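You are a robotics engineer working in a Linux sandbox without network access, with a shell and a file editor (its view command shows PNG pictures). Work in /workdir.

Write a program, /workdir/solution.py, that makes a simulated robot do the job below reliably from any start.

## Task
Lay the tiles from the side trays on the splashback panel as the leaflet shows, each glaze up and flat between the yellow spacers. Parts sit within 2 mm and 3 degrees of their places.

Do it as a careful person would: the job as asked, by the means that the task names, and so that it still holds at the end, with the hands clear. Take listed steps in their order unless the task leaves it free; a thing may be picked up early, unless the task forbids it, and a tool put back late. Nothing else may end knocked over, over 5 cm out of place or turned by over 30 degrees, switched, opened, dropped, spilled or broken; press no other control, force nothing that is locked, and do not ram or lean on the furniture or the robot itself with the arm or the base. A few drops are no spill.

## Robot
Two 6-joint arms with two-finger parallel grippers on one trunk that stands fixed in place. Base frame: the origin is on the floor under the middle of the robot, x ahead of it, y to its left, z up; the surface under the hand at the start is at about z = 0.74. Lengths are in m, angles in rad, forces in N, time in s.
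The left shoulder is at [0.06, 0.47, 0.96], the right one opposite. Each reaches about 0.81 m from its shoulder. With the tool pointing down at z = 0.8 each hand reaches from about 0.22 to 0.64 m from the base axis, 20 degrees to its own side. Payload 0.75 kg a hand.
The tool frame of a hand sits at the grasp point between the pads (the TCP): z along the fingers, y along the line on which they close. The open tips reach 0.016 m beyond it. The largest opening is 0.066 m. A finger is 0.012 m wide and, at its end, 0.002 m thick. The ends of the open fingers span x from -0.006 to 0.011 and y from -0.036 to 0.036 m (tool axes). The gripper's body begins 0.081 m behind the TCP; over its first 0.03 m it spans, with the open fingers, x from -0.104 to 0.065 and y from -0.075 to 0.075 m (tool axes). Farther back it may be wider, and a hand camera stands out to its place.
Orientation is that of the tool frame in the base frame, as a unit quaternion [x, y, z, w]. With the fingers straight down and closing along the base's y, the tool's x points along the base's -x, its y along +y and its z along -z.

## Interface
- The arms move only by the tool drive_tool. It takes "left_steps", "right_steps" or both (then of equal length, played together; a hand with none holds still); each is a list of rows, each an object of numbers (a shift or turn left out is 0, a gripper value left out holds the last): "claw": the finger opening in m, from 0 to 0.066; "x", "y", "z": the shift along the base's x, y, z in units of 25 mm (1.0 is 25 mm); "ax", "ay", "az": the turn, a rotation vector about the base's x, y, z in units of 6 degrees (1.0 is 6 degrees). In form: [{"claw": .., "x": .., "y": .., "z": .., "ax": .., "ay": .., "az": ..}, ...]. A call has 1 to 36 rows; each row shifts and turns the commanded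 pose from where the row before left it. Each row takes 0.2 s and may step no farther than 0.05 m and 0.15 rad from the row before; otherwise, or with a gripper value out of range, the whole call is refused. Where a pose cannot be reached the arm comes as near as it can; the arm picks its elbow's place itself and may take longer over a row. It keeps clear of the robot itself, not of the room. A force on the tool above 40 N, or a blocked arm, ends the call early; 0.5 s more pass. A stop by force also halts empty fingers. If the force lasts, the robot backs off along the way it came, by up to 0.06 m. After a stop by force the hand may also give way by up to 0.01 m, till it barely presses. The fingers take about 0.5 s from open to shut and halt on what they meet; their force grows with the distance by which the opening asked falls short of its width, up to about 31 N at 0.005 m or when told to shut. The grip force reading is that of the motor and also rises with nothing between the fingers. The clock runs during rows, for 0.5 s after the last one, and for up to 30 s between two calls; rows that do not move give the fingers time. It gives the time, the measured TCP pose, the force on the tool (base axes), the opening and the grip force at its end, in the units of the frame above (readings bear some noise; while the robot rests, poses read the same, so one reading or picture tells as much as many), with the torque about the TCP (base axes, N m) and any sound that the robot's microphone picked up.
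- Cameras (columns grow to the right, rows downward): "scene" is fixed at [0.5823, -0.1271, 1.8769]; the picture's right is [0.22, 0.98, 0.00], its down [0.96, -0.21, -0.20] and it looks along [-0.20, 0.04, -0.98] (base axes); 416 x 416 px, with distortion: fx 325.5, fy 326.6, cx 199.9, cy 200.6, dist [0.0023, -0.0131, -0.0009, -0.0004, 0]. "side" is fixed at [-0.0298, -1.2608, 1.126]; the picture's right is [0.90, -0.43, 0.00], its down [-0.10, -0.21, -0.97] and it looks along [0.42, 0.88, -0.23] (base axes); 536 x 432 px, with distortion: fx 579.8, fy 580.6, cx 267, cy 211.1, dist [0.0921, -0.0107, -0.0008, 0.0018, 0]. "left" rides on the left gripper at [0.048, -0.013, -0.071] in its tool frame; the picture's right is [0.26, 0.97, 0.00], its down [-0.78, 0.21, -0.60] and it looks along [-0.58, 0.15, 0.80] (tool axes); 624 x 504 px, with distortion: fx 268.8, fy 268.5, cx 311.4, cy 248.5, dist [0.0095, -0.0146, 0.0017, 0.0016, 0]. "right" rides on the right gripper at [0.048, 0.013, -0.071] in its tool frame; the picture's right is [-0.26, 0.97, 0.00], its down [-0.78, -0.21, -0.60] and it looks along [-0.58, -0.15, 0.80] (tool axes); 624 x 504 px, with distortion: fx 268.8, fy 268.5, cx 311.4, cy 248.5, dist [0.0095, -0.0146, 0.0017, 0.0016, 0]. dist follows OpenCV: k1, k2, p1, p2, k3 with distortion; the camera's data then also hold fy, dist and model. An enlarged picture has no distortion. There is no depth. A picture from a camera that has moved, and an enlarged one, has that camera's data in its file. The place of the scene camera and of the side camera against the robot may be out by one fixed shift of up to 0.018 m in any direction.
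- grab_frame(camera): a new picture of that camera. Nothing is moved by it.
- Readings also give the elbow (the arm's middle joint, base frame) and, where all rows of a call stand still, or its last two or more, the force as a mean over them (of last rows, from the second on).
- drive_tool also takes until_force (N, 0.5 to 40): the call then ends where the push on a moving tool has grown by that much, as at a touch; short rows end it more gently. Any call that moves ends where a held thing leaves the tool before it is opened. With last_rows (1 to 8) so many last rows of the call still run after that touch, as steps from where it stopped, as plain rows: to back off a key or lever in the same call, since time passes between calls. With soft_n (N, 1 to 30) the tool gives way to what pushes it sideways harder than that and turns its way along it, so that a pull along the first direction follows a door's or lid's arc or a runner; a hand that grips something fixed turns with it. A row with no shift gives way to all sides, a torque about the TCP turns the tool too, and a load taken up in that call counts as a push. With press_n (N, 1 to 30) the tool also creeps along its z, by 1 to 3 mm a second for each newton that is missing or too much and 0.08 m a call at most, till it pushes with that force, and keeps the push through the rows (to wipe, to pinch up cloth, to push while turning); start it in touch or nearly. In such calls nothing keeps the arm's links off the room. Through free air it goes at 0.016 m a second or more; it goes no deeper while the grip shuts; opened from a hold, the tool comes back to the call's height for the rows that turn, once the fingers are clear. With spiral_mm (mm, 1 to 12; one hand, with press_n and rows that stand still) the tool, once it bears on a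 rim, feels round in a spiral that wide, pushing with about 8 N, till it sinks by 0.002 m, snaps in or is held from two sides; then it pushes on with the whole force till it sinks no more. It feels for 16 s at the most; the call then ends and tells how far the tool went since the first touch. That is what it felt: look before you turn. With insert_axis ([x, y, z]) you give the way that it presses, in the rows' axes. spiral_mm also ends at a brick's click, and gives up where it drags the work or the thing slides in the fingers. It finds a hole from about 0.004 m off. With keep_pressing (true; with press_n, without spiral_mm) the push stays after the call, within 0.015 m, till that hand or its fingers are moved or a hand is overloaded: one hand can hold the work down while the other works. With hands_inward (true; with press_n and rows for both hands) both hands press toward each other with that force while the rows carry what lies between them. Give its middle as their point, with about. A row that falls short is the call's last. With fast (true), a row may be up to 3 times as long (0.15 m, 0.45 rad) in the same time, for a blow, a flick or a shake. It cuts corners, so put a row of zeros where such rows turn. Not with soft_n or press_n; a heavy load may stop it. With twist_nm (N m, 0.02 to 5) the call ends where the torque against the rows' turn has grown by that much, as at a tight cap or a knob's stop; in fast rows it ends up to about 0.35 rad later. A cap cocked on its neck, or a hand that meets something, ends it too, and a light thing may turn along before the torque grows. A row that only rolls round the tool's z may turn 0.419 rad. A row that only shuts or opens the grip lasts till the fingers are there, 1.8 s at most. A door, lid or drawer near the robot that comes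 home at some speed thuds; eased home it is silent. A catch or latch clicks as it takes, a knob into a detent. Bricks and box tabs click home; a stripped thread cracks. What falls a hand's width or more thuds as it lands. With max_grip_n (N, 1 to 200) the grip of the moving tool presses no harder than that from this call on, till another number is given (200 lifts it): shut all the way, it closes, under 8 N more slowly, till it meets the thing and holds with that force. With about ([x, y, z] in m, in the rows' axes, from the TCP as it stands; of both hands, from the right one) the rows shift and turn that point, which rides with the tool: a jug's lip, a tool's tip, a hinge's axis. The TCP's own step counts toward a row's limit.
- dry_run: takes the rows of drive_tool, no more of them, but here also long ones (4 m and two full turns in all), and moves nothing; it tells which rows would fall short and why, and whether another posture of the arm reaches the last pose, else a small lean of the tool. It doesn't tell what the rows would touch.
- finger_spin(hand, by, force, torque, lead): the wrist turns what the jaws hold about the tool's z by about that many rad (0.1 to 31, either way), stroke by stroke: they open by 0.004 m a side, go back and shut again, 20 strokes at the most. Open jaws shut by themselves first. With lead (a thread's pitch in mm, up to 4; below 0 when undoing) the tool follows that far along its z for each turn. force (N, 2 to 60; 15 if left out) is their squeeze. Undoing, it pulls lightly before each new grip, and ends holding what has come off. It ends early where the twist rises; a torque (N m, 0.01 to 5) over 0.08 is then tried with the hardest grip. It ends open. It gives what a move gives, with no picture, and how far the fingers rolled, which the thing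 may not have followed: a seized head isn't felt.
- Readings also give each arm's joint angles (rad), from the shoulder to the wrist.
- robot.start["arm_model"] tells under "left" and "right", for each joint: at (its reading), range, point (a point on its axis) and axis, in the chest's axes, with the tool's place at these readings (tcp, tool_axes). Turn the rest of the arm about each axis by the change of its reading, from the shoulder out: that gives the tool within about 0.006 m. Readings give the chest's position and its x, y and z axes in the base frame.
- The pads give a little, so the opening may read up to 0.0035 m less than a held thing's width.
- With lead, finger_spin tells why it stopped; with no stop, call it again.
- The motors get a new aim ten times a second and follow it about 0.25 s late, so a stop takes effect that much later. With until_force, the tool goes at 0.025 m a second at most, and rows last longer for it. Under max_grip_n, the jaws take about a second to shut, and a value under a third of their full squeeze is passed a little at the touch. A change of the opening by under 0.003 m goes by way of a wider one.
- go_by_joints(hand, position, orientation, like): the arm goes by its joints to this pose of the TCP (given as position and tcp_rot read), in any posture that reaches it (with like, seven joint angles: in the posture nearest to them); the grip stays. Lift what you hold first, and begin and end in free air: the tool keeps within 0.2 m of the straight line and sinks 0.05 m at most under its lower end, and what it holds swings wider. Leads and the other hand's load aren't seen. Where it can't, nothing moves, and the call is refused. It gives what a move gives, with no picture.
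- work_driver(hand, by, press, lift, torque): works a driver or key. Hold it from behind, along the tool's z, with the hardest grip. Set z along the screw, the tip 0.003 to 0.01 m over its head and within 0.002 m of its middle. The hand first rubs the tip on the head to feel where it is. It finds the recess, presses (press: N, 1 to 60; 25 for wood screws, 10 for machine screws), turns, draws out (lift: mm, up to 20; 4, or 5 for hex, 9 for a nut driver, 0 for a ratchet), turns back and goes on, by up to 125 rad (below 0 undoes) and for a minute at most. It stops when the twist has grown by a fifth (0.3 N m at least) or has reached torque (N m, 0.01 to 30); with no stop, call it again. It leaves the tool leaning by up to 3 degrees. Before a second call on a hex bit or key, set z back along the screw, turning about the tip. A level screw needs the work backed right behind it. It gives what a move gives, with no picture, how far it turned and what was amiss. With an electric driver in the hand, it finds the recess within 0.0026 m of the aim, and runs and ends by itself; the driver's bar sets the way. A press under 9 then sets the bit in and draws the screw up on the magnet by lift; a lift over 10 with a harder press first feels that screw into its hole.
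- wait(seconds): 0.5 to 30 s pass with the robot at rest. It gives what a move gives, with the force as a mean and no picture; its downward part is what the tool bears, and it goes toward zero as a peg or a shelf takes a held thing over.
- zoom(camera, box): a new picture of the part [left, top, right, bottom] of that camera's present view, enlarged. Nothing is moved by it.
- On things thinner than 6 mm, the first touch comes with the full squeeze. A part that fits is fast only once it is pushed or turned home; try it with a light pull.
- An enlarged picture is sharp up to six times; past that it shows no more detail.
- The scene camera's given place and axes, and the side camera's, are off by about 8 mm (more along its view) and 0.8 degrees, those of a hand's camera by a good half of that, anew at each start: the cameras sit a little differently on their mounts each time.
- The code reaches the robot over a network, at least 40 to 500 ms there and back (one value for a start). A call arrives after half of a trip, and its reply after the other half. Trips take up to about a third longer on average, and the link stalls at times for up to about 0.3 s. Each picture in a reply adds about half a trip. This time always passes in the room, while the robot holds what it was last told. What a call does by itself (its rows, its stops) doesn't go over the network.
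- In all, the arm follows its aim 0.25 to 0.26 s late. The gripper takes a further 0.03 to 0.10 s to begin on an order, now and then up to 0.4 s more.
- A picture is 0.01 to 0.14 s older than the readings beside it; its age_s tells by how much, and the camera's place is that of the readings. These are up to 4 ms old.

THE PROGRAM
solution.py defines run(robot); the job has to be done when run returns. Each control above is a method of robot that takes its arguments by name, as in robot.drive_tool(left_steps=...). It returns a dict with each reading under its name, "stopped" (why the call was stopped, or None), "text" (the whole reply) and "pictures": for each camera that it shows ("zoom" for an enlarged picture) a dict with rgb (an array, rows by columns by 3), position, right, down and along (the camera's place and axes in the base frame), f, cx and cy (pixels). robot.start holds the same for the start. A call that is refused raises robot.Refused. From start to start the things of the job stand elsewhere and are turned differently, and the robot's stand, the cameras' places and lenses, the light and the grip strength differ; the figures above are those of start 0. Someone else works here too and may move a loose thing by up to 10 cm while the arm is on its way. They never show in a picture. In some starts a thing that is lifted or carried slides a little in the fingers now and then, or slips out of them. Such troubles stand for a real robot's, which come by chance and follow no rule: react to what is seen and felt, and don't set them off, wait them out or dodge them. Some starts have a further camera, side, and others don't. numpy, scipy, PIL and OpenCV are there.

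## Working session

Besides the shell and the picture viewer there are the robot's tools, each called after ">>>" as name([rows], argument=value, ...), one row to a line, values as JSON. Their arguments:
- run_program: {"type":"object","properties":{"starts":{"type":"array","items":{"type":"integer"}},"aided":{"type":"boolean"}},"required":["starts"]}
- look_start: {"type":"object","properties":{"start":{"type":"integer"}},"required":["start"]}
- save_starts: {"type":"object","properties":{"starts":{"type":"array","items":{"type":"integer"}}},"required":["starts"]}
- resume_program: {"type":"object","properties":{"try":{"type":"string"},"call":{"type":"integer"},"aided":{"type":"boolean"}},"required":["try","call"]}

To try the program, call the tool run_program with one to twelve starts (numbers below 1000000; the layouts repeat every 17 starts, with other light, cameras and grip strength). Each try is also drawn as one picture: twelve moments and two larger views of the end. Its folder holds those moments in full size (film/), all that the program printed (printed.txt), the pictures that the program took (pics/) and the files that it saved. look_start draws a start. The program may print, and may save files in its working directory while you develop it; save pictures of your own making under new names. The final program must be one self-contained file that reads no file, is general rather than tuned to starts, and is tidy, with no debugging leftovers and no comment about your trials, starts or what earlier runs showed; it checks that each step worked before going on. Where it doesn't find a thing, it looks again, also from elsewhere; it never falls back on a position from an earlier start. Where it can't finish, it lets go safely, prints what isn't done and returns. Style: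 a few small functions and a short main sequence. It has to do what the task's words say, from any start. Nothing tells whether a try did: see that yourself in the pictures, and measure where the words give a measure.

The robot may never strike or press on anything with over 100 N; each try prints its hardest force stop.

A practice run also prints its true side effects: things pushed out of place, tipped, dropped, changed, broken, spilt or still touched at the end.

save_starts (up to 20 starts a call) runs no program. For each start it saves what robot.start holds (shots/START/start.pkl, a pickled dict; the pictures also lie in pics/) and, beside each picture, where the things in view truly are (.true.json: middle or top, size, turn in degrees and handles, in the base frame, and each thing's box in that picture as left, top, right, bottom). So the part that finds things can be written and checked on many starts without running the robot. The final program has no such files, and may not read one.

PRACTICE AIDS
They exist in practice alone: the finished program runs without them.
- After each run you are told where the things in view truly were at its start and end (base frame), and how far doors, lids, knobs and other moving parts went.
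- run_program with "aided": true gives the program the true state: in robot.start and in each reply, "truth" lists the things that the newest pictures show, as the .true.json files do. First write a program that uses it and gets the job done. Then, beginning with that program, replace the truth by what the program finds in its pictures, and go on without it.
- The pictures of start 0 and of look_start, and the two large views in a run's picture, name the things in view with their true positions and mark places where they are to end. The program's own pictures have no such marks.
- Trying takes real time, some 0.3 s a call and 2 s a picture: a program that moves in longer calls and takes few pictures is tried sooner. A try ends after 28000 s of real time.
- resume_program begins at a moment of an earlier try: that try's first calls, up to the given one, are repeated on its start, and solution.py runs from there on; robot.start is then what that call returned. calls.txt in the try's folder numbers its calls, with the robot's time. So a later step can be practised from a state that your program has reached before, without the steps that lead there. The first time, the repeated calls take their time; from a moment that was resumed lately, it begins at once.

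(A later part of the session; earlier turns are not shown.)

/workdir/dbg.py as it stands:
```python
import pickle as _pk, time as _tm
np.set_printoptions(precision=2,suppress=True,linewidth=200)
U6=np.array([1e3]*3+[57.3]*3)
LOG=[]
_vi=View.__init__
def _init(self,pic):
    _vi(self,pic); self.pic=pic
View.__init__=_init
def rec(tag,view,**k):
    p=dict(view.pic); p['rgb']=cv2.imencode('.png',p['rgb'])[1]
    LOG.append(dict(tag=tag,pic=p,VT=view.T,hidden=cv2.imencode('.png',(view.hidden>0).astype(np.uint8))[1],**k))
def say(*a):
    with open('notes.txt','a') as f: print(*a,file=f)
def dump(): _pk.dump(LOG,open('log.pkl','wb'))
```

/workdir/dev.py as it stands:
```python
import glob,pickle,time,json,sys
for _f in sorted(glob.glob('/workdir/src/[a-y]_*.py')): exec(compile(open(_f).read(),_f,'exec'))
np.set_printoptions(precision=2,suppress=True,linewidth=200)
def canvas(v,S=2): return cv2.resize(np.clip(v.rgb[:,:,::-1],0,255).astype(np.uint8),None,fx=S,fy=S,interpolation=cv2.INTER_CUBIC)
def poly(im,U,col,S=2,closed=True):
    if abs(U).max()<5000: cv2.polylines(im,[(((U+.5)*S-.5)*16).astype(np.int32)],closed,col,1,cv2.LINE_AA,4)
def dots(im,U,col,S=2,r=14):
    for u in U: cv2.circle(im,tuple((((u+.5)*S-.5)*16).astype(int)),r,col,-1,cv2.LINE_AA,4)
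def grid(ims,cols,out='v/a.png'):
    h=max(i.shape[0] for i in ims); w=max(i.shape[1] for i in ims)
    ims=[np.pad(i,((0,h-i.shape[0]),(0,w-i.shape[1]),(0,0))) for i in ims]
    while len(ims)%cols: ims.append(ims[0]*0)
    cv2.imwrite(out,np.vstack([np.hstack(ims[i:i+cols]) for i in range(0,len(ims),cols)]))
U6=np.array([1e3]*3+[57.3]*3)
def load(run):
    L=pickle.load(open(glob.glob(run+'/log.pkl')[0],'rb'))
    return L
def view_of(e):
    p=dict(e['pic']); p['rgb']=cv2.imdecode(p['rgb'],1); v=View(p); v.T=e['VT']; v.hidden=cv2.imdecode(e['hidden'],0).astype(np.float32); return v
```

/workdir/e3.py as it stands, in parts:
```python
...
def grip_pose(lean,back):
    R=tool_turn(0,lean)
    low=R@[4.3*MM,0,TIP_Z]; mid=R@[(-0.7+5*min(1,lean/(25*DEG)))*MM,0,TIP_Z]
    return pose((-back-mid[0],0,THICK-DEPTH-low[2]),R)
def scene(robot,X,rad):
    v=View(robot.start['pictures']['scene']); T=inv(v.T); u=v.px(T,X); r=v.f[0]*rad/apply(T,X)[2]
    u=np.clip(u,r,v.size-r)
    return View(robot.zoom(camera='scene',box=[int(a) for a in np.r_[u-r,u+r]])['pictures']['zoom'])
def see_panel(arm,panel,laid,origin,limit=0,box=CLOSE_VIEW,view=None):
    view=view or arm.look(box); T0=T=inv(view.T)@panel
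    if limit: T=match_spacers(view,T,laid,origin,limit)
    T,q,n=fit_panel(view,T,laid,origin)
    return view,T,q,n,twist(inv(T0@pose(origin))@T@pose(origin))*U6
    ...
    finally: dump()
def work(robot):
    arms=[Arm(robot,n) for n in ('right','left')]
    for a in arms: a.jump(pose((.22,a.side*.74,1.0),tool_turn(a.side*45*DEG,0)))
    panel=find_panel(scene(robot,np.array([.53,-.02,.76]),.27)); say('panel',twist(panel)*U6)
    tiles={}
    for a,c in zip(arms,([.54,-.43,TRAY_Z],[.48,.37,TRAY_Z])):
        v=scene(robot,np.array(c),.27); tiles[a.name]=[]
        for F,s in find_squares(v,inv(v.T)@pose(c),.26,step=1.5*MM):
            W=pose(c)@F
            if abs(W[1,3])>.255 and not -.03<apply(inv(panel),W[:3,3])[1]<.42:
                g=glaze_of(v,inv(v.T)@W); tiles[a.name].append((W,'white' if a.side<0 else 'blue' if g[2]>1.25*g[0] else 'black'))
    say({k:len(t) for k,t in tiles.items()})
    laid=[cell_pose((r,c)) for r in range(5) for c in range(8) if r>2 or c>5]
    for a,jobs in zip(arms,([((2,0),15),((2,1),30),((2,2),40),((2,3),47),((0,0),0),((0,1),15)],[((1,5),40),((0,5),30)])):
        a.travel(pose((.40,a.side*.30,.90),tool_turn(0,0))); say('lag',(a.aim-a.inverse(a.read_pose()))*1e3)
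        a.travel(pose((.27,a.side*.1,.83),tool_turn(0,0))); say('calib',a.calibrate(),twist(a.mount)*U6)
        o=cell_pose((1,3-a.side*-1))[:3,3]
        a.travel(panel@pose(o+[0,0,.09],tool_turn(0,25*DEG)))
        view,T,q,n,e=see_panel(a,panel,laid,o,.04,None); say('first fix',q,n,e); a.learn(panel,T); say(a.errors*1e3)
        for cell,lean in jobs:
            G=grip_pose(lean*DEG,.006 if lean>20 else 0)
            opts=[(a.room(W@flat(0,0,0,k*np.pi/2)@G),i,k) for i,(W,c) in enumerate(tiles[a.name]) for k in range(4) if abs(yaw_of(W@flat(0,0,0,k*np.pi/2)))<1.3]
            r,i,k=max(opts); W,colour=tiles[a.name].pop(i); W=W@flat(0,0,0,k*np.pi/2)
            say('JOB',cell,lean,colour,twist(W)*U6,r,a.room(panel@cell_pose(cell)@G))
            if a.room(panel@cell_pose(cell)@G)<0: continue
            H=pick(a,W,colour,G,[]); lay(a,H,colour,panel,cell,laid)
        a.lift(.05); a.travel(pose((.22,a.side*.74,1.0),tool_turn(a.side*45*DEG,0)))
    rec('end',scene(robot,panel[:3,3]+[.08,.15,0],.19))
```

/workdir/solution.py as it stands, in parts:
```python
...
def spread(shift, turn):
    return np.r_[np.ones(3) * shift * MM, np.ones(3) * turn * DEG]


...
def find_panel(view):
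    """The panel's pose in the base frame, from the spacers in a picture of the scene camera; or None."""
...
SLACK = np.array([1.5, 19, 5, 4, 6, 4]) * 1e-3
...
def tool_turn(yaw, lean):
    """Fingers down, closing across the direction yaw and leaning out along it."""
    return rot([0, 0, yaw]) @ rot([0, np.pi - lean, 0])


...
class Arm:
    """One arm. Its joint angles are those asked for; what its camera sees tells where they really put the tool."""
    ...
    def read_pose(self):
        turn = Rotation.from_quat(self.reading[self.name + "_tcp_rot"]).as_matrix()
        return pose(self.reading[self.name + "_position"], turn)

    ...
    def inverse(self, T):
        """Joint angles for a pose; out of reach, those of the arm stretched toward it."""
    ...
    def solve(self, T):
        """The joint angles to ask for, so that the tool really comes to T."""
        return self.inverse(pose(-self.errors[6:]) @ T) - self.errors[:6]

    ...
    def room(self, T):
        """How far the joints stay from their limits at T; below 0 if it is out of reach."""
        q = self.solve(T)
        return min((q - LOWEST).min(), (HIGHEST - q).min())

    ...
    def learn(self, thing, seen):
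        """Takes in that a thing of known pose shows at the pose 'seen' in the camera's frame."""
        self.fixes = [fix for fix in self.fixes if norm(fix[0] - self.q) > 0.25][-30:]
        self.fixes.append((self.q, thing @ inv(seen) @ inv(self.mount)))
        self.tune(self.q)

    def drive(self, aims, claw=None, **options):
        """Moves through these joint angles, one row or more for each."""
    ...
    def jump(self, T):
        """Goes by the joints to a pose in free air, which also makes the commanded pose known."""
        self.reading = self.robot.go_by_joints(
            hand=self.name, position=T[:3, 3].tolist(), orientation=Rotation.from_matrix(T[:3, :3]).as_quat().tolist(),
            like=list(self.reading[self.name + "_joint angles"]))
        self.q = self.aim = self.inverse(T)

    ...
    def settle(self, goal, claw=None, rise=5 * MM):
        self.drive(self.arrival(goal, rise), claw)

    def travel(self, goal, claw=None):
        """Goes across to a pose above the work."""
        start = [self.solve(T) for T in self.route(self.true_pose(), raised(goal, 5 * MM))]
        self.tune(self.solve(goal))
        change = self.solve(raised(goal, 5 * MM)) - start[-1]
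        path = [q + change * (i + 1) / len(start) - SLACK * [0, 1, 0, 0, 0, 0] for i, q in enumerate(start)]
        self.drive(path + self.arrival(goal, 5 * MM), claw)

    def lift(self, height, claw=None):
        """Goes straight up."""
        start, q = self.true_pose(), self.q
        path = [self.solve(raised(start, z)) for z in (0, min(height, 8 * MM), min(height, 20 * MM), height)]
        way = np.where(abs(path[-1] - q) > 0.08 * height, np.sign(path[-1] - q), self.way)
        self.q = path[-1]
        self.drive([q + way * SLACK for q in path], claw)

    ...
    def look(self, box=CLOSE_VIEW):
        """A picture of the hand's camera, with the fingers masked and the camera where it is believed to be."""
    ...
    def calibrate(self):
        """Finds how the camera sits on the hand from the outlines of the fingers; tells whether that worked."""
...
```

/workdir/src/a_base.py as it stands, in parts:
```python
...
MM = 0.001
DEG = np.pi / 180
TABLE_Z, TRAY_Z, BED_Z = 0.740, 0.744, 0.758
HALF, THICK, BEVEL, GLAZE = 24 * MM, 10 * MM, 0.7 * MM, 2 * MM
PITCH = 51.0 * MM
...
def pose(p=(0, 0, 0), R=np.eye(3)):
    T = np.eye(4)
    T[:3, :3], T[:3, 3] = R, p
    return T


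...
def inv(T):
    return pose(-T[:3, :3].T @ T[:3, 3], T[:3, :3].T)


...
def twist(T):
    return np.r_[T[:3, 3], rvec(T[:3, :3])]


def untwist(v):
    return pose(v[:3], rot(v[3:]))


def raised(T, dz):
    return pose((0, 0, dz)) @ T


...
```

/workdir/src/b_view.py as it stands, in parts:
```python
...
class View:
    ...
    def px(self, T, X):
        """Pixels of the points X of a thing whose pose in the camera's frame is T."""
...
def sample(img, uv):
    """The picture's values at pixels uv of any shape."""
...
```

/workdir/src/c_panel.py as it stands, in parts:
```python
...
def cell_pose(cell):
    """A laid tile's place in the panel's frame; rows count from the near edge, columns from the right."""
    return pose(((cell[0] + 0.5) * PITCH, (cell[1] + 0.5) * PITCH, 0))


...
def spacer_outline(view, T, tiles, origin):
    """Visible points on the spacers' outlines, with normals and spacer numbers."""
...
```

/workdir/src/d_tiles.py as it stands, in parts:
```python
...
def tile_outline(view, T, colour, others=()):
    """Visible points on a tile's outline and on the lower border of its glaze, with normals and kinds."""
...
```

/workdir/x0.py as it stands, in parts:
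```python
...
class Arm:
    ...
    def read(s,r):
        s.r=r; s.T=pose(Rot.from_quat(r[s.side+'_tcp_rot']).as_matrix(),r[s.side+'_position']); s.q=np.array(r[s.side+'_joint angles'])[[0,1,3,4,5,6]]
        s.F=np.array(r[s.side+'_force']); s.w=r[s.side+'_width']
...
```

```bash
cd /workdir && cat runs/007_start0/notes.txt
```

```text
panel [ 425.2  -217.63  758.      0.      0.      0.93]
{'right': 12, 'left': 6}
lag [-0.45 -4.54  0.41  0.79 -5.59 -2.37]
calib True [ 47.47   6.76 -69.68 -25.47 -33.71 100.82]
first fix 0.9753521126760564 15 [ 4.88 13.19 26.7   2.85 -2.61 -1.79]
[ -3.37  28.16  17.13  13.29   8.69 -47.1    5.7   -1.93  -3.14]
JOB (2, 0) 15 white [ 474.   -442.    744.      0.      0.    -72.01] 0.41711777499773856 0.41802954633963374
 spot 0.60 0.97 [  1.76 -14.83  -6.31  -0.08   1.36  -2.16]
 pick 0.01 0.72 [-0.72 -0.58 -0.69 -0.98 -0.23 -0.46] lag [ 2.59 -3.77 -0.79 -7.47  5.23  9.1 ] [2.6, 0.8, 5.2]
 pick 0 0.54 [-0.24  1.47  0.2  -0.07  0.32 -0.1 ] lag [-1.83 -5.28 -1.72  5.07 -2.12 -6.99] [0.0, 0.5, 4.8]
 pick 0 0.69 [-1.11  1.47 -0.23  0.63  4.58  0.65] lag [ 1.86 -6.04 -1.27 -9.4  -6.21  3.78] [-4.4, -1.4, 4.9]
 gripped 0.0471 30.8
 held 0.64 [-0.67 -1.72  2.43 -0.17 -4.52 -0.24] 0.0471 tool in tile [-0.91  0.46  2.55  0.56 -0.07  0.25]
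 lay 0.03 0.99 3 0.69 in cell [ 3.62  1.57 29.92  0.71 -0.85  0.05] hand [ 0.83  0.36 -0.9   0.07 -0.97  0.03] [2.3, 1.3, 4.5]
 lay 0.009 0.98 2 0.65 in cell [ 0.   -0.7   8.98  0.01 -0.52 -0.05] hand [ 0.04 -0.1  -0.05  0.06 -0.07  0.05] [1.3, 0.5, 4.0]
 lay 0.009 0.97 2 0.68 in cell [-1.14  0.95  8.22 -0.09  0.56  0.14] hand [-0.02  0.09 -0.06  0.    0.14 -0.05] [1.4, 0.0, 3.2]
 lay 0.0035 0.99 2 0.64 in cell [ 0.53 -0.95  3.39  0.11 -0.23  0.23] hand [ 0.11  0.01 -0.01  0.15 -0.29  0.11] [1.3, 0.9, 3.3]
 laid 1.00 5 0.77 [ 0.98 -0.32 -0.75 -0.07  0.54 -0.32] 0.051
 laid 1.00 6 0.85 [ 1.01 -0.28 -1.23 -0.28  0.25 -0.26] 0.0601
JOB (2, 1) 30 white [ 610.5  -407.5   744.      0.      0.    -72.01] 0.29312375098790056 0.31649469453499685
 spot 0.51 0.73 [ 5.05 -1.83  2.45 -0.24 -1.14 -0.98]
 pick 0.01 0.68 [ 0.02 -1.06 -0.22 -0.01 -0.66  0.07] lag [ 0.57 -4.31 -7.45 -5.47  5.04 -1.81] [1.4, 1.1, 4.0]
 pick 0 0.60 [-0.15  0.09 -0.11 -0.3   0.74 -0.43] lag [  2.03  -9.09 -10.47  -5.02  -2.48  -1.77] [-14.8, -5.2, 5.9]
 gripped 0.0468 30.7
 held 0.83 [ 3.76  1.29 -3.11 -0.22 -4.76 -0.05] 0.0468 tool in tile [-0.53 -1.68 -4.51 -0.69  4.01 -0.13]
 lay 0.03 1.00 6 0.67 in cell [ 2.09  0.88 29.64  0.75 -0.34  0.53] hand [ 0.33  0.35 -0.4   0.43  0.11  0.46] [2.0, 1.1, 4.0]
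 lay 0.009 0.98 5 0.55 in cell [-1.35 -0.79 10.38  0.02  0.69 -0.5 ] hand [-1.26 -0.61  0.87 -0.18  0.61 -0.23] [-0.2, 0.1, 3.4]
 lay 0.009 0.95 5 0.54 in cell [ 0.58  0.17  9.37  0.02 -0.02  0.46] hand [ 0.25  0.55 -0.17  0.33 -0.12  0.35] [1.4, 2.0, 4.1]
 lay 0.0035 0.30 2 0.64 in cell [-0.39 -0.31  4.69  0.43 -1.15  0.43] hand [ 0.35 -0.03  0.37  0.04 -1.26  0.13] [-3.1, -2.9, 4.5]
 laid 0.82 5 0.55 [-0.26 -0.81  1.8   0.08 -0.84  0.57] 0.0508
 laid 0.88 6 0.57 [-0.62 -0.73  2.41  1.11 -4.17  1.52] 0.0598
JOB (2, 2) 40 white [ 630. -475.  744.    0.    0.   15.] -0.07545219427985364 0.3364711903119635
 spot 0.68 0.74 [-8.13  0.47 -1.18 -0.38  1.84 -1.42]
 pick 0.01 0.59 [-0.65 -2.18  0.86 -0.35  0.42 -0.4 ] lag [  0.66  -8.42  -8.45   0.52 -10.96   3.03] [-8.4, 0.8, 7.4]
 pick 0 0.61 [ 0.33  2.03 -0.11  0.21  0.17  0.26] lag [  0.6   -6.74 -13.63 -35.08   0.98  35.71] [-8.7, 1.0, 6.3]
 pick 0 0.61 [ 0.38 -0.41 -0.45 -0.04 -0.03  0.02] lag [  0.67  -5.38 -14.08 -21.05  -0.99  22.04] [-7.6, 0.7, 6.8]
 gripped 0.0468 30.5
 held 0.64 [-0.04  0.42 -0.56  0.07 -1.64  0.11] 0.0468 tool in tile [-1.12  0.03 -0.88  0.11  1.68  0.08]
 lay 0.03 0.81 3 0.61 in cell [-2.1  -2.37 23.87  0.08  1.79 -0.21] hand [-0.1  -0.    0.05  0.02  0.98 -0.04] [1.0, 0.9, 2.5]
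 lay 0.009 0.84 4 0.59 in cell [ 3.36  0.53 12.28  0.36 -1.98  0.25] hand [ 1.2   0.51  0.23  0.31 -1.79  0.63] [-7.0, -7.8, 4.8]
 lay 0.009 0.74 3 0.51 in cell [-0.97  0.92  7.74 -0.12  1.06 -0.41] hand [-0.46 -0.3  -0.39 -0.34  1.35 -0.64] [-10.6, -11.0, 4.2]
 lay 0.0035 0.83 3 0.49 in cell [ 0.88 -1.1   4.39  0.03 -0.   -0.35] hand [-0.06 -0.04  0.13  0.04 -0.21 -0.04] [-6.1, -7.3, 3.8]
 laid 0.85 4 0.75 [ 0.58 -0.24 -0.79  0.08 -0.34  0.61] 0.0508
 laid 0.78 3 0.72 [ 1.86 -0.22 -1.1  -0.06  1.7   0.49] 0.0598
JOB (2, 3) 47 white [ 421.5 -529.   744.     0.     0.    12. ] -0.7639606703573245 0.2222785658070534
 spot 0.40 0.32 [-3.29 21.89  0.9  -1.03  1.08  6.33]
 pick 0.01 0.29 [-0.39  1.19 -1.48  1.56  0.9   1.  ] lag [ -693.56   120.57   112.85  5314.51   288.32 -6023.83] [-6.3, -3.0, 5.1]
 pick 0 0.14 [ 1.18 -0.01 -0.27  0.7  -0.11 -0.28] lag [ -715.56   134.74   100.93  5263.25   294.82 -6001.87] [-7.3, -1.5, 6.7]
 pick 0 0.14 [ 1.44 -0.16 -0.6   0.53 -0.36 -0.32] lag [ -718.85   135.81   100.17  5245.34   296.21 -5979.77] [-5.8, -2.7, 6.3]
 gripped 0.0398 0.1
 held 0.25 [ 1.88  0.51  1.6  -0.46  0.62  0.3 ] 0.0398 tool in tile [ 3.12 -0.3  -1.73  0.04 -0.26 -0.07]
 lay 0.03 0.00 0 0.18 in cell [ 0.33 -0.09 29.72  1.73  0.97 -0.74] hand [ 0.33 -0.09 -0.28  1.73  0.97 -0.74] [-12.0, -17.8, 2.4]
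 lay 0.009 0.02 0 0.16 in cell [-0.12 -0.46 10.35  0.23  0.31 -0.01] hand [-0.8   0.45  0.43  0.18  0.33  0.03] [-13.2, -19.3, 3.2]
 lay 0.009 0.03 0 0.19 in cell [-2.5  -0.49  9.39  0.7   0.98 -0.19] hand [-2.91  0.45  0.56  0.71  0.97 -0.15] [3.6, 6.5, 1.4]
 lay 0.0035 0.00 0 0.20 in cell [-1.68 -0.26  3.48  0.19  0.83 -0.14] hand [-1.68 -0.26 -0.02  0.19  0.83 -0.14] [3.8, 5.1, 2.6]
 laid 0.00 0 0.44 [-2.12  1.21  0.18 -0.38 -0.55  1.18] 0.0508
 laid 0.00 0 0.06 [-0.47 -0.33  0.37  0.01 -0.07  0.27] 0.0598
JOB (0, 0) 0 white [ 525.  -356.5  744.     0.     0.    15. ] 0.5366621679513905 0.5515335322443659
 spot 0.43 0.64 [ 10.29 -20.61 -13.33   1.13   0.26   0.52]
 pick 0.01 0.60 [ 0.56 -0.36 -0.83  0.63  3.67 -0.28] lag [ -92.54   -5.33  221.3    39.06 -181.79 -124.55] [2.4, 0.4, 5.1]
 pick 0 0.60 [ 2.88 -1.44 -1.79  0.05 -0.46 -0.34] lag [ -89.98  -17.99  242.29   26.54 -195.4  -112.63] [1.2, 0.3, 4.1]
 pick 0 0.61 [ 1.65 -0.7  -0.25  0.04  0.08  0.01] lag [ -92.06  -12.16  228.8    30.28 -185.85 -116.5 ] [2.2, 0.5, 4.6]
 gripped 0.0399 0.1
 held 0.08 [ 0.35 -2.91 -0.47  0.04 -0.05  0.14] 0.0399 tool in tile [ 1.99  3.64 -0.71  0.08 -0.02  0.15]
 lay 0.03 0.29 2 0.17 in cell [ 0.56 18.06 28.23 -0.07 -0.05  0.4 ] hand [-0.34  0.86  0.59 -0.09  0.52  0.55] [2.2, 1.7, 4.5]
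 lay 0.009 0.19 3 0.30 in cell [ 0.65  0.4  13.66  3.45  1.41 -0.16] hand [-0.34 -0.63  0.9   3.44  1.36 -0.32] [2.9, 1.4, 5.3]
 lay 0.009 0.13 2 0.31 in cell [ 0.37  0.93  9.37  1.5  -0.71  0.41] hand [-1.06 -0.4   0.59  1.57 -0.7   0.17] [1.6, 0.4, 5.0]
 lay 0.0035 0.16 2 0.31 in cell [-1.18 -0.07  6.83  1.27 -2.07  0.39] hand [-1.48  0.64  2.06  1.28 -2.11  0.31] [-0.3, -0.2, 3.3]
 laid 0.10 2 0.28 [ 1.21 -0.52 -3.41  0.4   0.95  0.33] 0.051
 laid 0.12 2 0.38 [ 1.57  0.11 -3.1   0.32  1.    0.72] 0.0599
JOB (0, 1) 15 white [ 594. -340.  744.    0.    0.   15.] 0.39001610224144884 0.36067867210019205
```

```bash
cd /workdir && cat > show.py <<'EOF'
from dev import *
def draw(e,S=1.5):
    v=view_of(e); im=canvas(v,S); im=(255*(im/255.)**.75).astype(np.uint8)
    T=e['H'] if 'H' in e else e.get('T')
    if T is not None and 'colour' in e:
        X,n,k=tile_outline(v,T,e['colour']); dots(im,v.px(T,X),(0,0,255),S,12)
    if 'cell' in e:
        X,n,k=spacer_outline(v,e['T'],e['laid']+[inv(e['T'])@e['H']],np.zeros(3)); dots(im,v.px(e['T'],X),(255,0,255),S,10)
    cv2.putText(im,'%s %s'%(e['tag'],e.get('h','')),(5,20),0,.7,(0,255,0),2)
    return im
if __name__=='__main__':
    L=load(sys.argv[1]); S=float(sys.argv[2]); cols=int(sys.argv[3])
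    if len(sys.argv)==4: print([(i,e['tag']) for i,e in enumerate(L)])
    else: grid([draw(L[int(i)],S) for i in sys.argv[4:]],cols)
EOF
python3 show.py runs/007_start0 1 1;python3 show.py runs/007_start0 1.5 2 3 8 13 14
```

```text
[(0, 'spot'), (1, 'pick'), (2, 'pick'), (3, 'pick'), (4, 'held'), (5, 'lay'), (6, 'lay'), (7, 'lay'), (8, 'lay'), (9, 'laid'), (10, 'laid'), (11, 'spot'), (12, 'pick'), (13, 'pick'), (14, 'held'), (15, 'lay'), (16, 'lay'), (17, 'lay'), (18, 'lay'), (19, 'laid'), (20, 'laid'), (21, 'spot'), (22, 'pick'), (23, 'pick'), (24, 'pick'), (25, 'held'), (26, 'lay'), (27, 'lay'), (28, 'lay'), (29, 'lay'), (30, 'laid'), (31, 'laid'), (32, 'spot'), (33, 'pick'), (34, 'pick'), (35, 'pick'), (36, 'held'), (37, 'lay'), (38, 'lay'), (39, 'lay'), (40, 'lay'), (41, 'laid'), (42, 'laid'), (43, 'spot'), (44, 'pick'), (45, 'pick'), (46, 'pick'), (47, 'held'), (48, 'lay'), (49, 'lay'), (50, 'lay'), (51, 'lay'), (52, 'laid'), (53, 'laid')]
```

View /workdir/v/a.png

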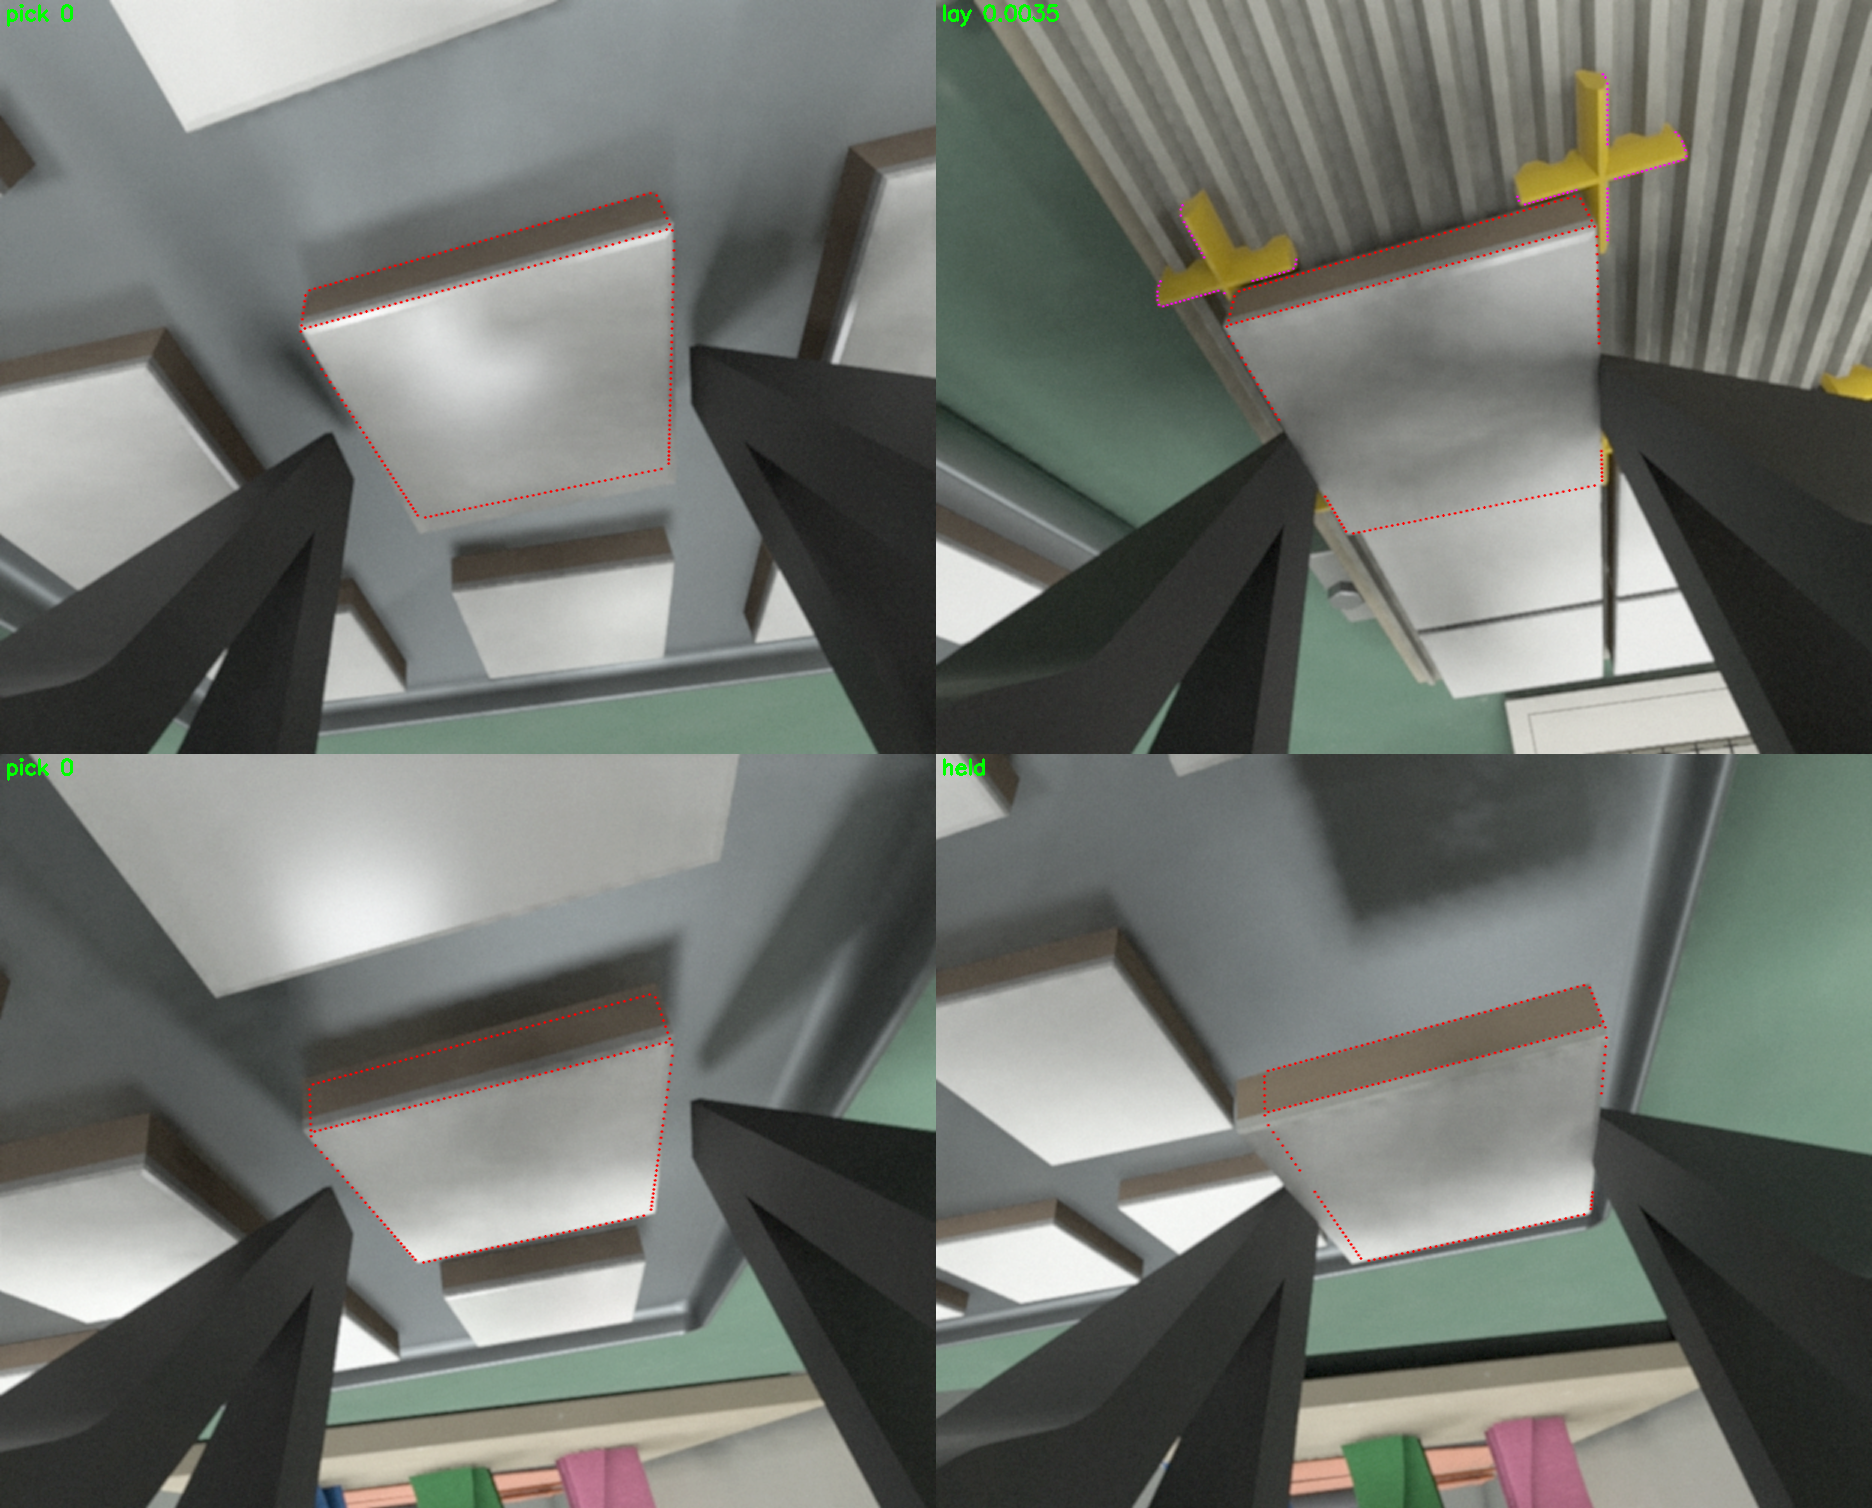

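```bash
cd /workdir && cat > t_prof.py <<'EOF'
from dev import *
L=load('runs/007_start0'); ims=[]
for i,cell in ((6,(3,1)),(16,(3,2)),(26,(3,2)),(9,(2,0)),(30,(2,2))):
    e=L[i]; v=view_of(e); T=e['T']@cell_pose(cell)
    z,y=np.mgrid[14:-3:-.05,-28:28:.05]*MM
    im=sample(v.rgb,v.px(T,np.stack([np.full_like(y,-HALF),y,z],-1)))
    im=(255*(im[:,:,::-1]/255)**.7).astype(np.uint8).copy()
    for k in range(0,13): cv2.line(im,(0,int((14-k)*20)),(30,int((14-k)*20)),(0,0,255),1); cv2.line(im,(550,int((14-k)*20)),(560,int((14-k)*20)),(0,0,255),1); cv2.putText(im,str(k),(32,int((14-k)*20)+4),0,.4,(0,0,255))
    for yy in(80,1040): cv2.line(im,(yy,100),(yy,120),(0,0,255),1)
    ims.append(im); print(inv(T)[:3,3]*1e3)
grid(ims,1)
EOF
python3 t_prof.py
```

```text
[-115.45  -43.55   85.21]
[-136.71  -46.04   77.42]
[-145.43    4.86   72.28]
[-64.36   8.39  95.56]
[-94.2    7.01  66.36]
```

View /workdir/v/a.png

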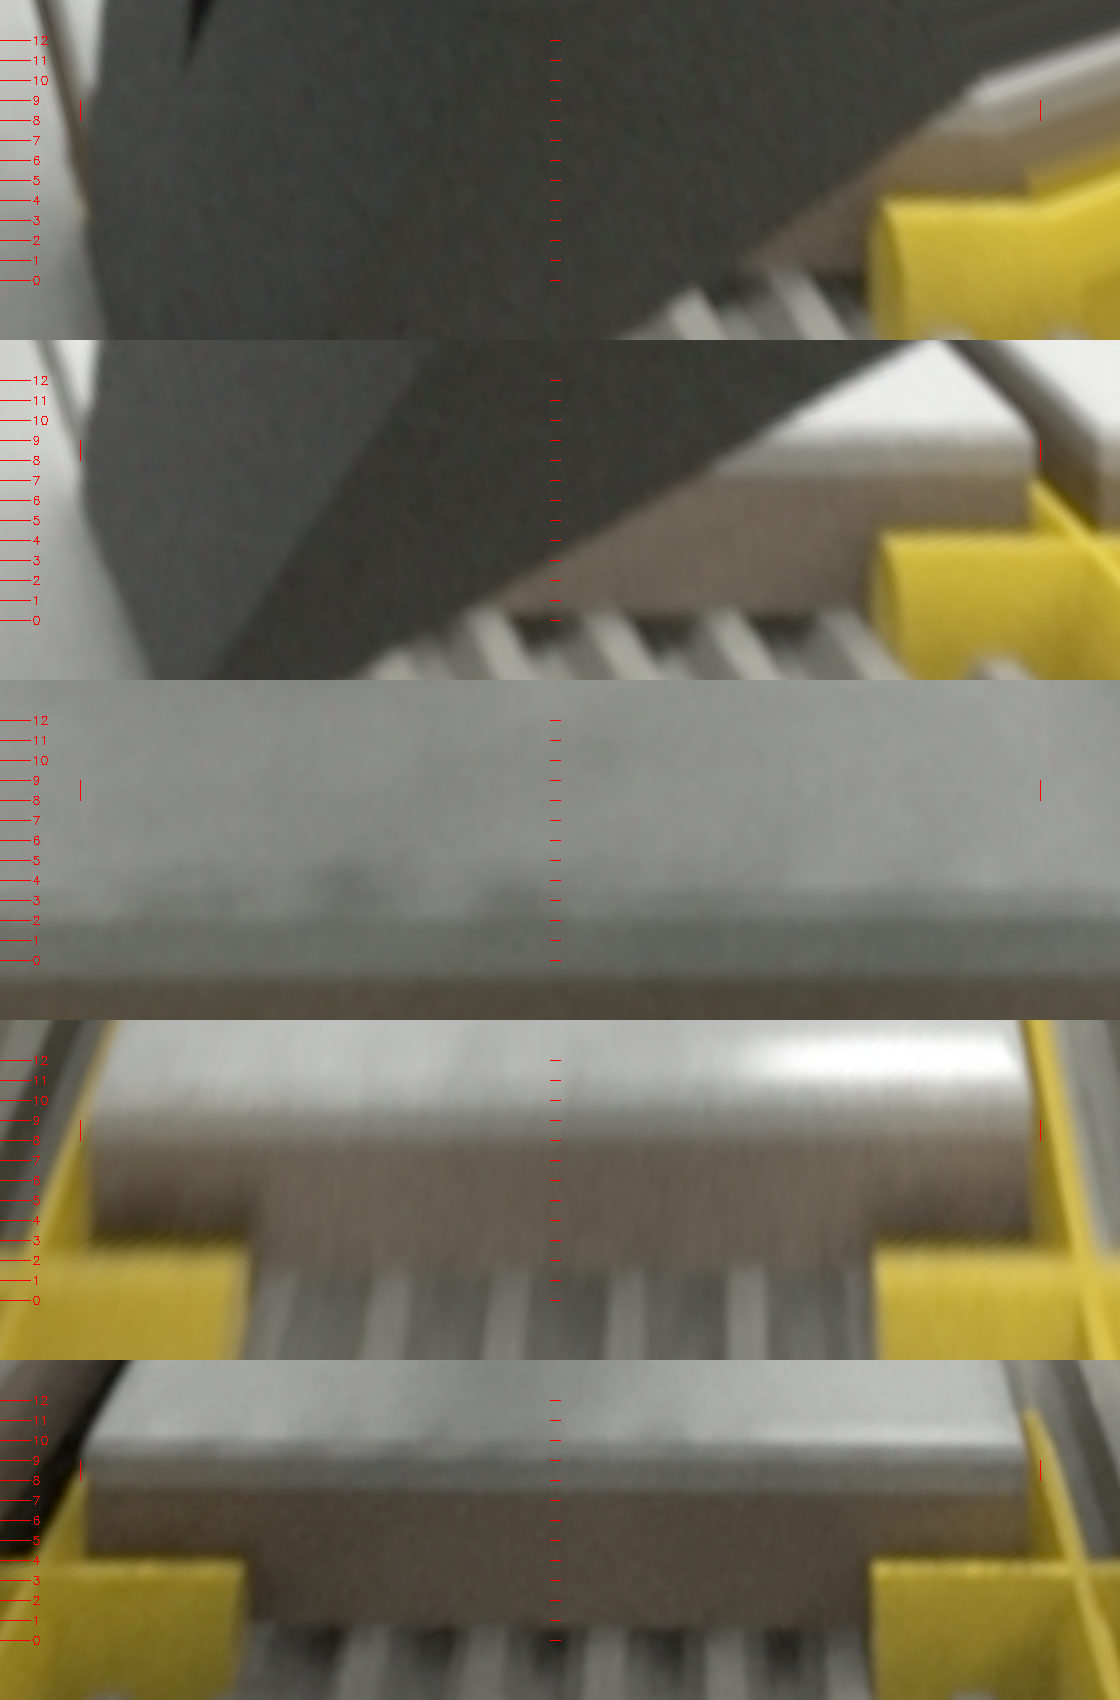

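```bash
cd /workdir && sed -i 's/0.740, 0.744, 0.758/0.740, 0.744, 0.761/; s/24 \* MM, 10 \* MM, 0.7 \* MM, 2 \* MM/24 * MM, 10 * MM, 1 * MM, 3 * MM/' src/a_base.py && python3 - <<'EOF'
s=open('e3.py').read()
head=s[:s.index('def work(robot)')]
open('e3lib.py','w').write(head)
open('e4.py','w').write('''
def work(robot):
    arms=[Arm(robot,n) for n in ('right','left')]
    for a in arms: a.jump(pose((.22,a.side*.74,1.0),tool_turn(a.side*45*DEG,0)))
    panel=find_panel(scene(robot,np.array([.53,-.02,.76]),.27)); say('panel',twist(panel)*U6)
    laid=[cell_pose((r,c)) for r in range(5) for c in range(8) if r>2 or c>5]
    rng=np.random.default_rng(1)
    for a in arms:
        a.travel(pose((.40,a.side*.30,.90),tool_turn(0,0)))
        a.travel(pose((.27,a.side*.1,.83),tool_turn(0,0))); a.calibrate()
        o=cell_pose((1,3+a.side))[:3,3]
        a.travel(panel@pose(o+[0,0,.09],tool_turn(0,25*DEG)))
        view,T,q,n,e=see_panel(a,panel,laid,o,.04,None); a.learn(panel,T)
        if a.side>0:
            for name,P in (('down',pose((.045,.315,.05),tool_turn(0,-10*DEG))),('graze',pose((.075,.27,.03),tool_turn(0,30*DEG)))):
                a.travel(panel@P); say(name,a.room(panel@P)); o=P[:3,3]*[1,1,0]
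                view,T,q,n,e=see_panel(a,panel,laid,o,.02,None); rec(name,view,PT=T); say(q,n)
                for X in ([[0,6*PITCH,0],[0,5*PITCH,0],[0,7*PITCH,0],[PITCH,6*PITCH,0]] if name=='down' else [[PITCH,6*PITCH,0],[PITCH,5*PITCH,0],[3*PITCH,5*PITCH,0],[2*PITCH,6*PITCH,0]]):
                    u=view.px(T,X); u=np.clip(u,[78,63],view.size-[78,63]); b=[int(k) for k in np.r_[u-[78,63],u+[78,63]]]
                    rec(name+'z',a.look(b),PT=T)
        for cell,lean in ([((1,1),20),((2,3),40)] if a.side<0 else [((1,4),35)]):
            o=cell_pose(cell)[:3,3]; goal=panel@pose(o+[0,0,.022])@grip_pose(lean*DEG,0)
            a.travel(raised(goal,.015)); view,T,q,n,e=see_panel(a,panel,laid,o,.02); a.learn(panel,T)
            a.settle(goal); view,T,q,n,e=see_panel(a,panel,laid,o); a.learn(panel,T); say('CELL',cell,lean,a.room(goal),a.way)
            for mode in 'ABC':
                E=[];Q=[];lag=[]
                for k in range(7):
                    g=goal@untwist(rng.normal(size=6)*spread(1.2,.4)); a.q=a.solve(g); up=a.solve(raised(g,.007)); w=a.way
                    B=np.array([4,21,10,10,10,10])*1e-3; aim=a.q+w*SLACK
                    if mode=='A': path=[up-w*B,up-w*B,up+w*SLACK,(up+a.q)/2+w*SLACK,aim,aim,aim]
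                    if mode=='B': path=[up-w*B]*3+[up+w*SLACK*.5]+[up+(a.q-up)*t+w*SLACK for t in(0,.3,.55,.75,.9,1,1,1)]
                    if mode=='C':
                        D=np.array([2.5,19,7,7,7,7])*1e-3
                        path=[a.q+w*D*s for s in(-1.8,-1.8,1.5,1.5,-1.3,-1.3,1.1,1.1,-.95,-.95,.8,.8,-.6,-.6,.4,.4,0,0)]
                    a.drive(path); view,T,q,n,e=see_panel(a,panel,laid,o); E.append(e); lag.append(a.aim-a.inverse(a.read_pose()))
                    seen=panel@inv(T)@inv(a.mount); Q.append(a.solve(seen)-a.q)
                say(mode,'sd',np.std(E,0,ddof=1),'mean',np.mean(E,0),'\\n   joint sd',np.std(Q,0,ddof=1)*1e3,'lag',np.mean(lag,0)*1e3)
                robot.wait(seconds=3); say('   creep',see_panel(a,panel,laid,o)[4]-e)
            a.lift(.03)
        a.lift(.05); a.travel(pose((.22,a.side*.74,1.0),tool_turn(a.side*45*DEG,0)))
''')
EOF
cat src/[a-y]_*.py dbg.py e3lib.py e4.py > solution.py
```

```text
(no output)
```

>>> run_program(starts=[0,9])

```text
start 0: the program ran to its end; ended at 336 s after 194 calls; force stops 0; side effects: none; picture: runs/008_start0/film.png
truly, at the start (base frame, m): small black tile middle [0.517, 0.326, 0.749], turned -76.0 degrees; small black tile middle [0.446, 0.31, 0.749], turned -77.0 degrees; small black tile middle [0.376, 0.293, 0.749], turned -77.0 degrees; small blue tile middle [0.5, 0.395, 0.749], turned -80.0 degrees; small blue tile middle [0.43, 0.379, 0.749], turned -78.0 degrees; small blue tile middle [0.361, 0.363, 0.749], turned -76.0 degrees; small white tile middle [0.621, -0.478, 0.749], turned -77.0 degrees; small white tile middle [0.55, -0.495, 0.749], turned -77.0 degrees; small white tile middle [0.482, -0.512, 0.749], turned -79.0 degrees; small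 white tile middle [0.411, -0.528, 0.749], turned -79.0 degrees; small white tile middle [0.603, -0.408, 0.749], turned -74.0 degrees; small white tile middle [0.532, -0.425, 0.749], turned -77.0 degrees; small white tile middle [0.465, -0.442, 0.749], turned -75.0 degrees; small white tile middle [0.395, -0.459, 0.749], turned -78.0 degrees; small white tile middle [0.586, -0.34, 0.749], turned -76.0 degrees; small white tile middle [0.517, -0.357, 0.749], turned -75.0 degrees
truly, at the end (base frame, m): small black tile middle [0.517, 0.326, 0.749], turned -76.0 degrees; small black tile middle [0.446, 0.31, 0.749], turned -77.0 degrees; small black tile middle [0.376, 0.293, 0.749], turned -77.0 degrees; small blue tile middle [0.5, 0.395, 0.749], turned -80.0 degrees; small blue tile middle [0.43, 0.379, 0.749], turned -78.0 degrees; small blue tile middle [0.361, 0.363, 0.749], turned -76.0 degrees; small white tile middle [0.621, -0.478, 0.749], turned -77.0 degrees; small white tile middle [0.55, -0.495, 0.749], turned -77.0 degrees; small white tile middle [0.482, -0.512, 0.749], turned -79.0 degrees; small white tile middle [0.411, -0.528, 0.749], turned -79.0 degrees; small white tile middle [0.603, -0.408, 0.749], turned -74.0 degrees; small white tile middle [0.532, -0.425, 0.749], turned -77.0 degrees; small white tile middle [0.465, -0.442, 0.749], turned -75.0 degrees; small white tile middle [0.395, -0.459, 0.749], turned -78.0 degrees; small white tile middle [0.586, -0.34, 0.749], turned -76.0 degrees; small white tile middle [0.517, -0.357, 0.749], turned -75.0 degrees

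start 9: the program crashed; ended at 7 s after 3 calls; force stops 0; side effects: none; picture: runs/008_start9/film.png
truly, at the start (base frame, m): small black tile middle [0.507, 0.331, 0.749], turned 94.0 degrees; small black tile middle [0.431, 0.33, 0.749], turned -80.0 degrees; small black tile middle [0.359, 0.318, 0.749], turned -81.0 degrees; small blue tile middle [0.486, 0.424, 0.749], turned 133.0 degrees; small blue tile middle [0.419, 0.401, 0.749], turned -81.0 degrees; small blue tile middle [0.349, 0.389, 0.749], turned -80.0 degrees; small white tile middle [0.636, -0.53, 0.749], turned -104.0 degrees; small white tile middle [0.565, -0.512, 0.749], turned -105.0 degrees; small white tile middle [0.497, -0.496, 0.749], turned -106.0 degrees; small white tile middle [0.427, -0.477, 0.749], turned -107.0 degrees; small white tile middle [0.652, -0.46, 0.749], turned -101.0 degrees; small white tile middle [0.582, -0.443, 0.749], turned -105.0 degrees; small white tile middle [0.514, -0.425, 0.749], turned -102.0 degrees; small white tile middle [0.444, -0.408, 0.749], turned -106.0 degrees; small white tile middle [0.669, -0.392, 0.749], turned -103.0 degrees; small white tile middle [0.608, -0.363, 0.749], turned 82.0 degrees
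truly, at the end (base frame, m): small black tile middle [0.507, 0.331, 0.749], turned 94.0 degrees; small black tile middle [0.431, 0.33, 0.749], turned -80.0 degrees; small black tile middle [0.359, 0.318, 0.749], turned -81.0 degrees; small blue tile middle [0.486, 0.424, 0.749], turned 133.0 degrees; small blue tile middle [0.419, 0.401, 0.749], turned -81.0 degrees; small blue tile middle [0.349, 0.389, 0.749], turned -80.0 degrees; small white tile middle [0.636, -0.53, 0.749], turned -104.0 degrees; small white tile middle [0.565, -0.512, 0.749], turned -105.0 degrees; small white tile middle [0.497, -0.496, 0.749], turned -106.0 degrees; small white tile middle [0.427, -0.477, 0.749], turned -107.0 degrees; small white tile middle [0.652, -0.46, 0.749], turned -101.0 degrees; small white tile middle [0.582, -0.443, 0.749], turned -105.0 degrees; small white tile middle [0.514, -0.425, 0.749], turned -102.0 degrees; small white tile middle [0.444, -0.408, 0.749], turned -106.0 degrees; small white tile middle [0.669, -0.392, 0.749], turned -103.0 degrees; small white tile middle [0.608, -0.363, 0.749], turned 82.0 degrees
Traceback (most recent call last):
  File "solution.py", line 670, in run
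    try: work(robot)
         ~~~~^^^^^^^
  File "solution.py", line 676, in work
    panel=find_panel(scene(robot,np.array([.53,-.02,.76]),.27)); say('panel',twist(panel)*U6)
                                                                             ~~~~~^^^^^^^
  File "solution.py", line 48, in twist
    return np.r_[T[:3, 3], rvec(T[:3, :3])]
                 ~^^^^^^^
TypeError: 'NoneType' object is not subscriptable
```

```bash
cd /workdir && cat runs/008_*/notes.txt
```

```text
panel [ 425.44 -217.82  761.      0.      0.      0.93]
CELL (1, 1) 20 0.47155155180137703 [ 1.  1.  1. -1. -1.  1.]
A sd [0.42 0.79 0.93 0.1  0.16 0.12] mean [ 1.47 -0.34 -0.02  0.06 -0.28 -0.08] 
   joint sd [0.87 3.56 5.17 4.42 3.71 4.62] lag [ 1.58 -4.75 -3.11 -3.4  -3.79  0.8 ]
   creep [ 0.43  0.34  0.95  0.07 -0.08 -0.01]
B sd [0.65 0.76 0.9  0.23 0.06 0.15] mean [ 1.77  0.98  0.75  0.23 -0.23 -0.06] 
   joint sd [0.99 1.22 2.65 4.41 2.86 4.95] lag [ 1.76 -3.9  -8.01  1.78 -1.26 -2.88]
   creep [ 0.48  0.27  0.95  0.07 -0.06 -0.03]
C sd [0.94 1.11 1.19 0.19 0.18 0.14] mean [ 2.19  1.43 -1.13  0.14 -0.31 -0.04] 
   joint sd [1.27 2.82 3.91 3.99 3.93 3.99] lag [  1.32 -17.61 -15.53   1.41   2.11  -3.13]
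   creep [-0.23 -0.37 -0.18 -0.07  0.11 -0.03]
CELL (2, 3) 40 0.23796368430021597 [ 1.  1.  1. -1. -1.  1.]
A sd [1.77 0.76 1.84 0.42 0.27 0.24] mean [-2.71 -0.89 -0.48  0.22  0.01 -0.24] 
   joint sd [ 2.73 11.34 18.79  8.02 11.07 13.4 ] lag [ 0.68 -5.33 -9.2  -0.15 -2.19 -6.01]
   creep [-2.49  1.4   2.95 -0.01 -0.35  0.4 ]
B sd [0.89 0.6  1.72 0.27 0.22 0.24] mean [-0.73 -0.41 -1.43 -0.11  0.22 -0.2 ] 
   joint sd [ 1.31  5.31  8.13  5.6   4.13 11.24] lag [ -0.15  -2.02 -19.73   5.1   -0.39 -13.75]
   creep [ 0.12 -0.04  0.7   0.03 -0.02 -0.04]
C sd [1.5  1.29 2.31 0.25 0.14 0.2 ] mean [-0.62  0.18 -1.07 -0.05  0.07 -0.09] 
   joint sd [ 2.63  7.36 10.91  1.76  5.62  6.33] lag [ -0.21 -15.91 -30.36   8.34   4.89 -16.27]
   creep [-0.28 -0.41 -0.87 -0.17  0.07  0.04]
down 0.10922633556723715
1.0 7
graze 0.23271284583569152
0.9935483870967742 6
CELL (1, 4) 35 0.25276130154098064 [ 1.  1.  1.  1. -1. -1.]
A sd [0.51 0.84 1.17 0.19 0.14 0.13] mean [ 0.49 -0.7   1.57 -0.02 -0.08  0.09] 
   joint sd [1.07 5.34 9.85 2.51 7.57 3.28] lag [ 1.81 -9.54  0.78  6.34 -4.73 -1.7 ]
   creep [-0.05 -0.11  0.61 -0.03 -0.    0.02]
B sd [0.52 0.74 0.96 0.14 0.16 0.13] mean [-0.25 -0.92  1.43  0.07 -0.07  0.16] 
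   joint sd [1.2  2.2  4.26 4.27 3.8  3.78] lag [ -0.49 -10.34   0.64   6.13  -2.47  -4.08]
   creep [ 0.13 -0.4   1.1  -0.08 -0.02  0.07]
C sd [0.86 0.49 1.66 0.09 0.1  0.17] mean [-1.19 -0.88 -1.09  0.03 -0.04  0.11] 
   joint sd [1.05 3.25 5.55 2.07 4.49 2.18] lag [ -2.34 -27.29   1.67   5.15  -2.1   -5.21]
   creep [-0.25 -0.03 -0.5   0.03  0.01 -0.03]
```

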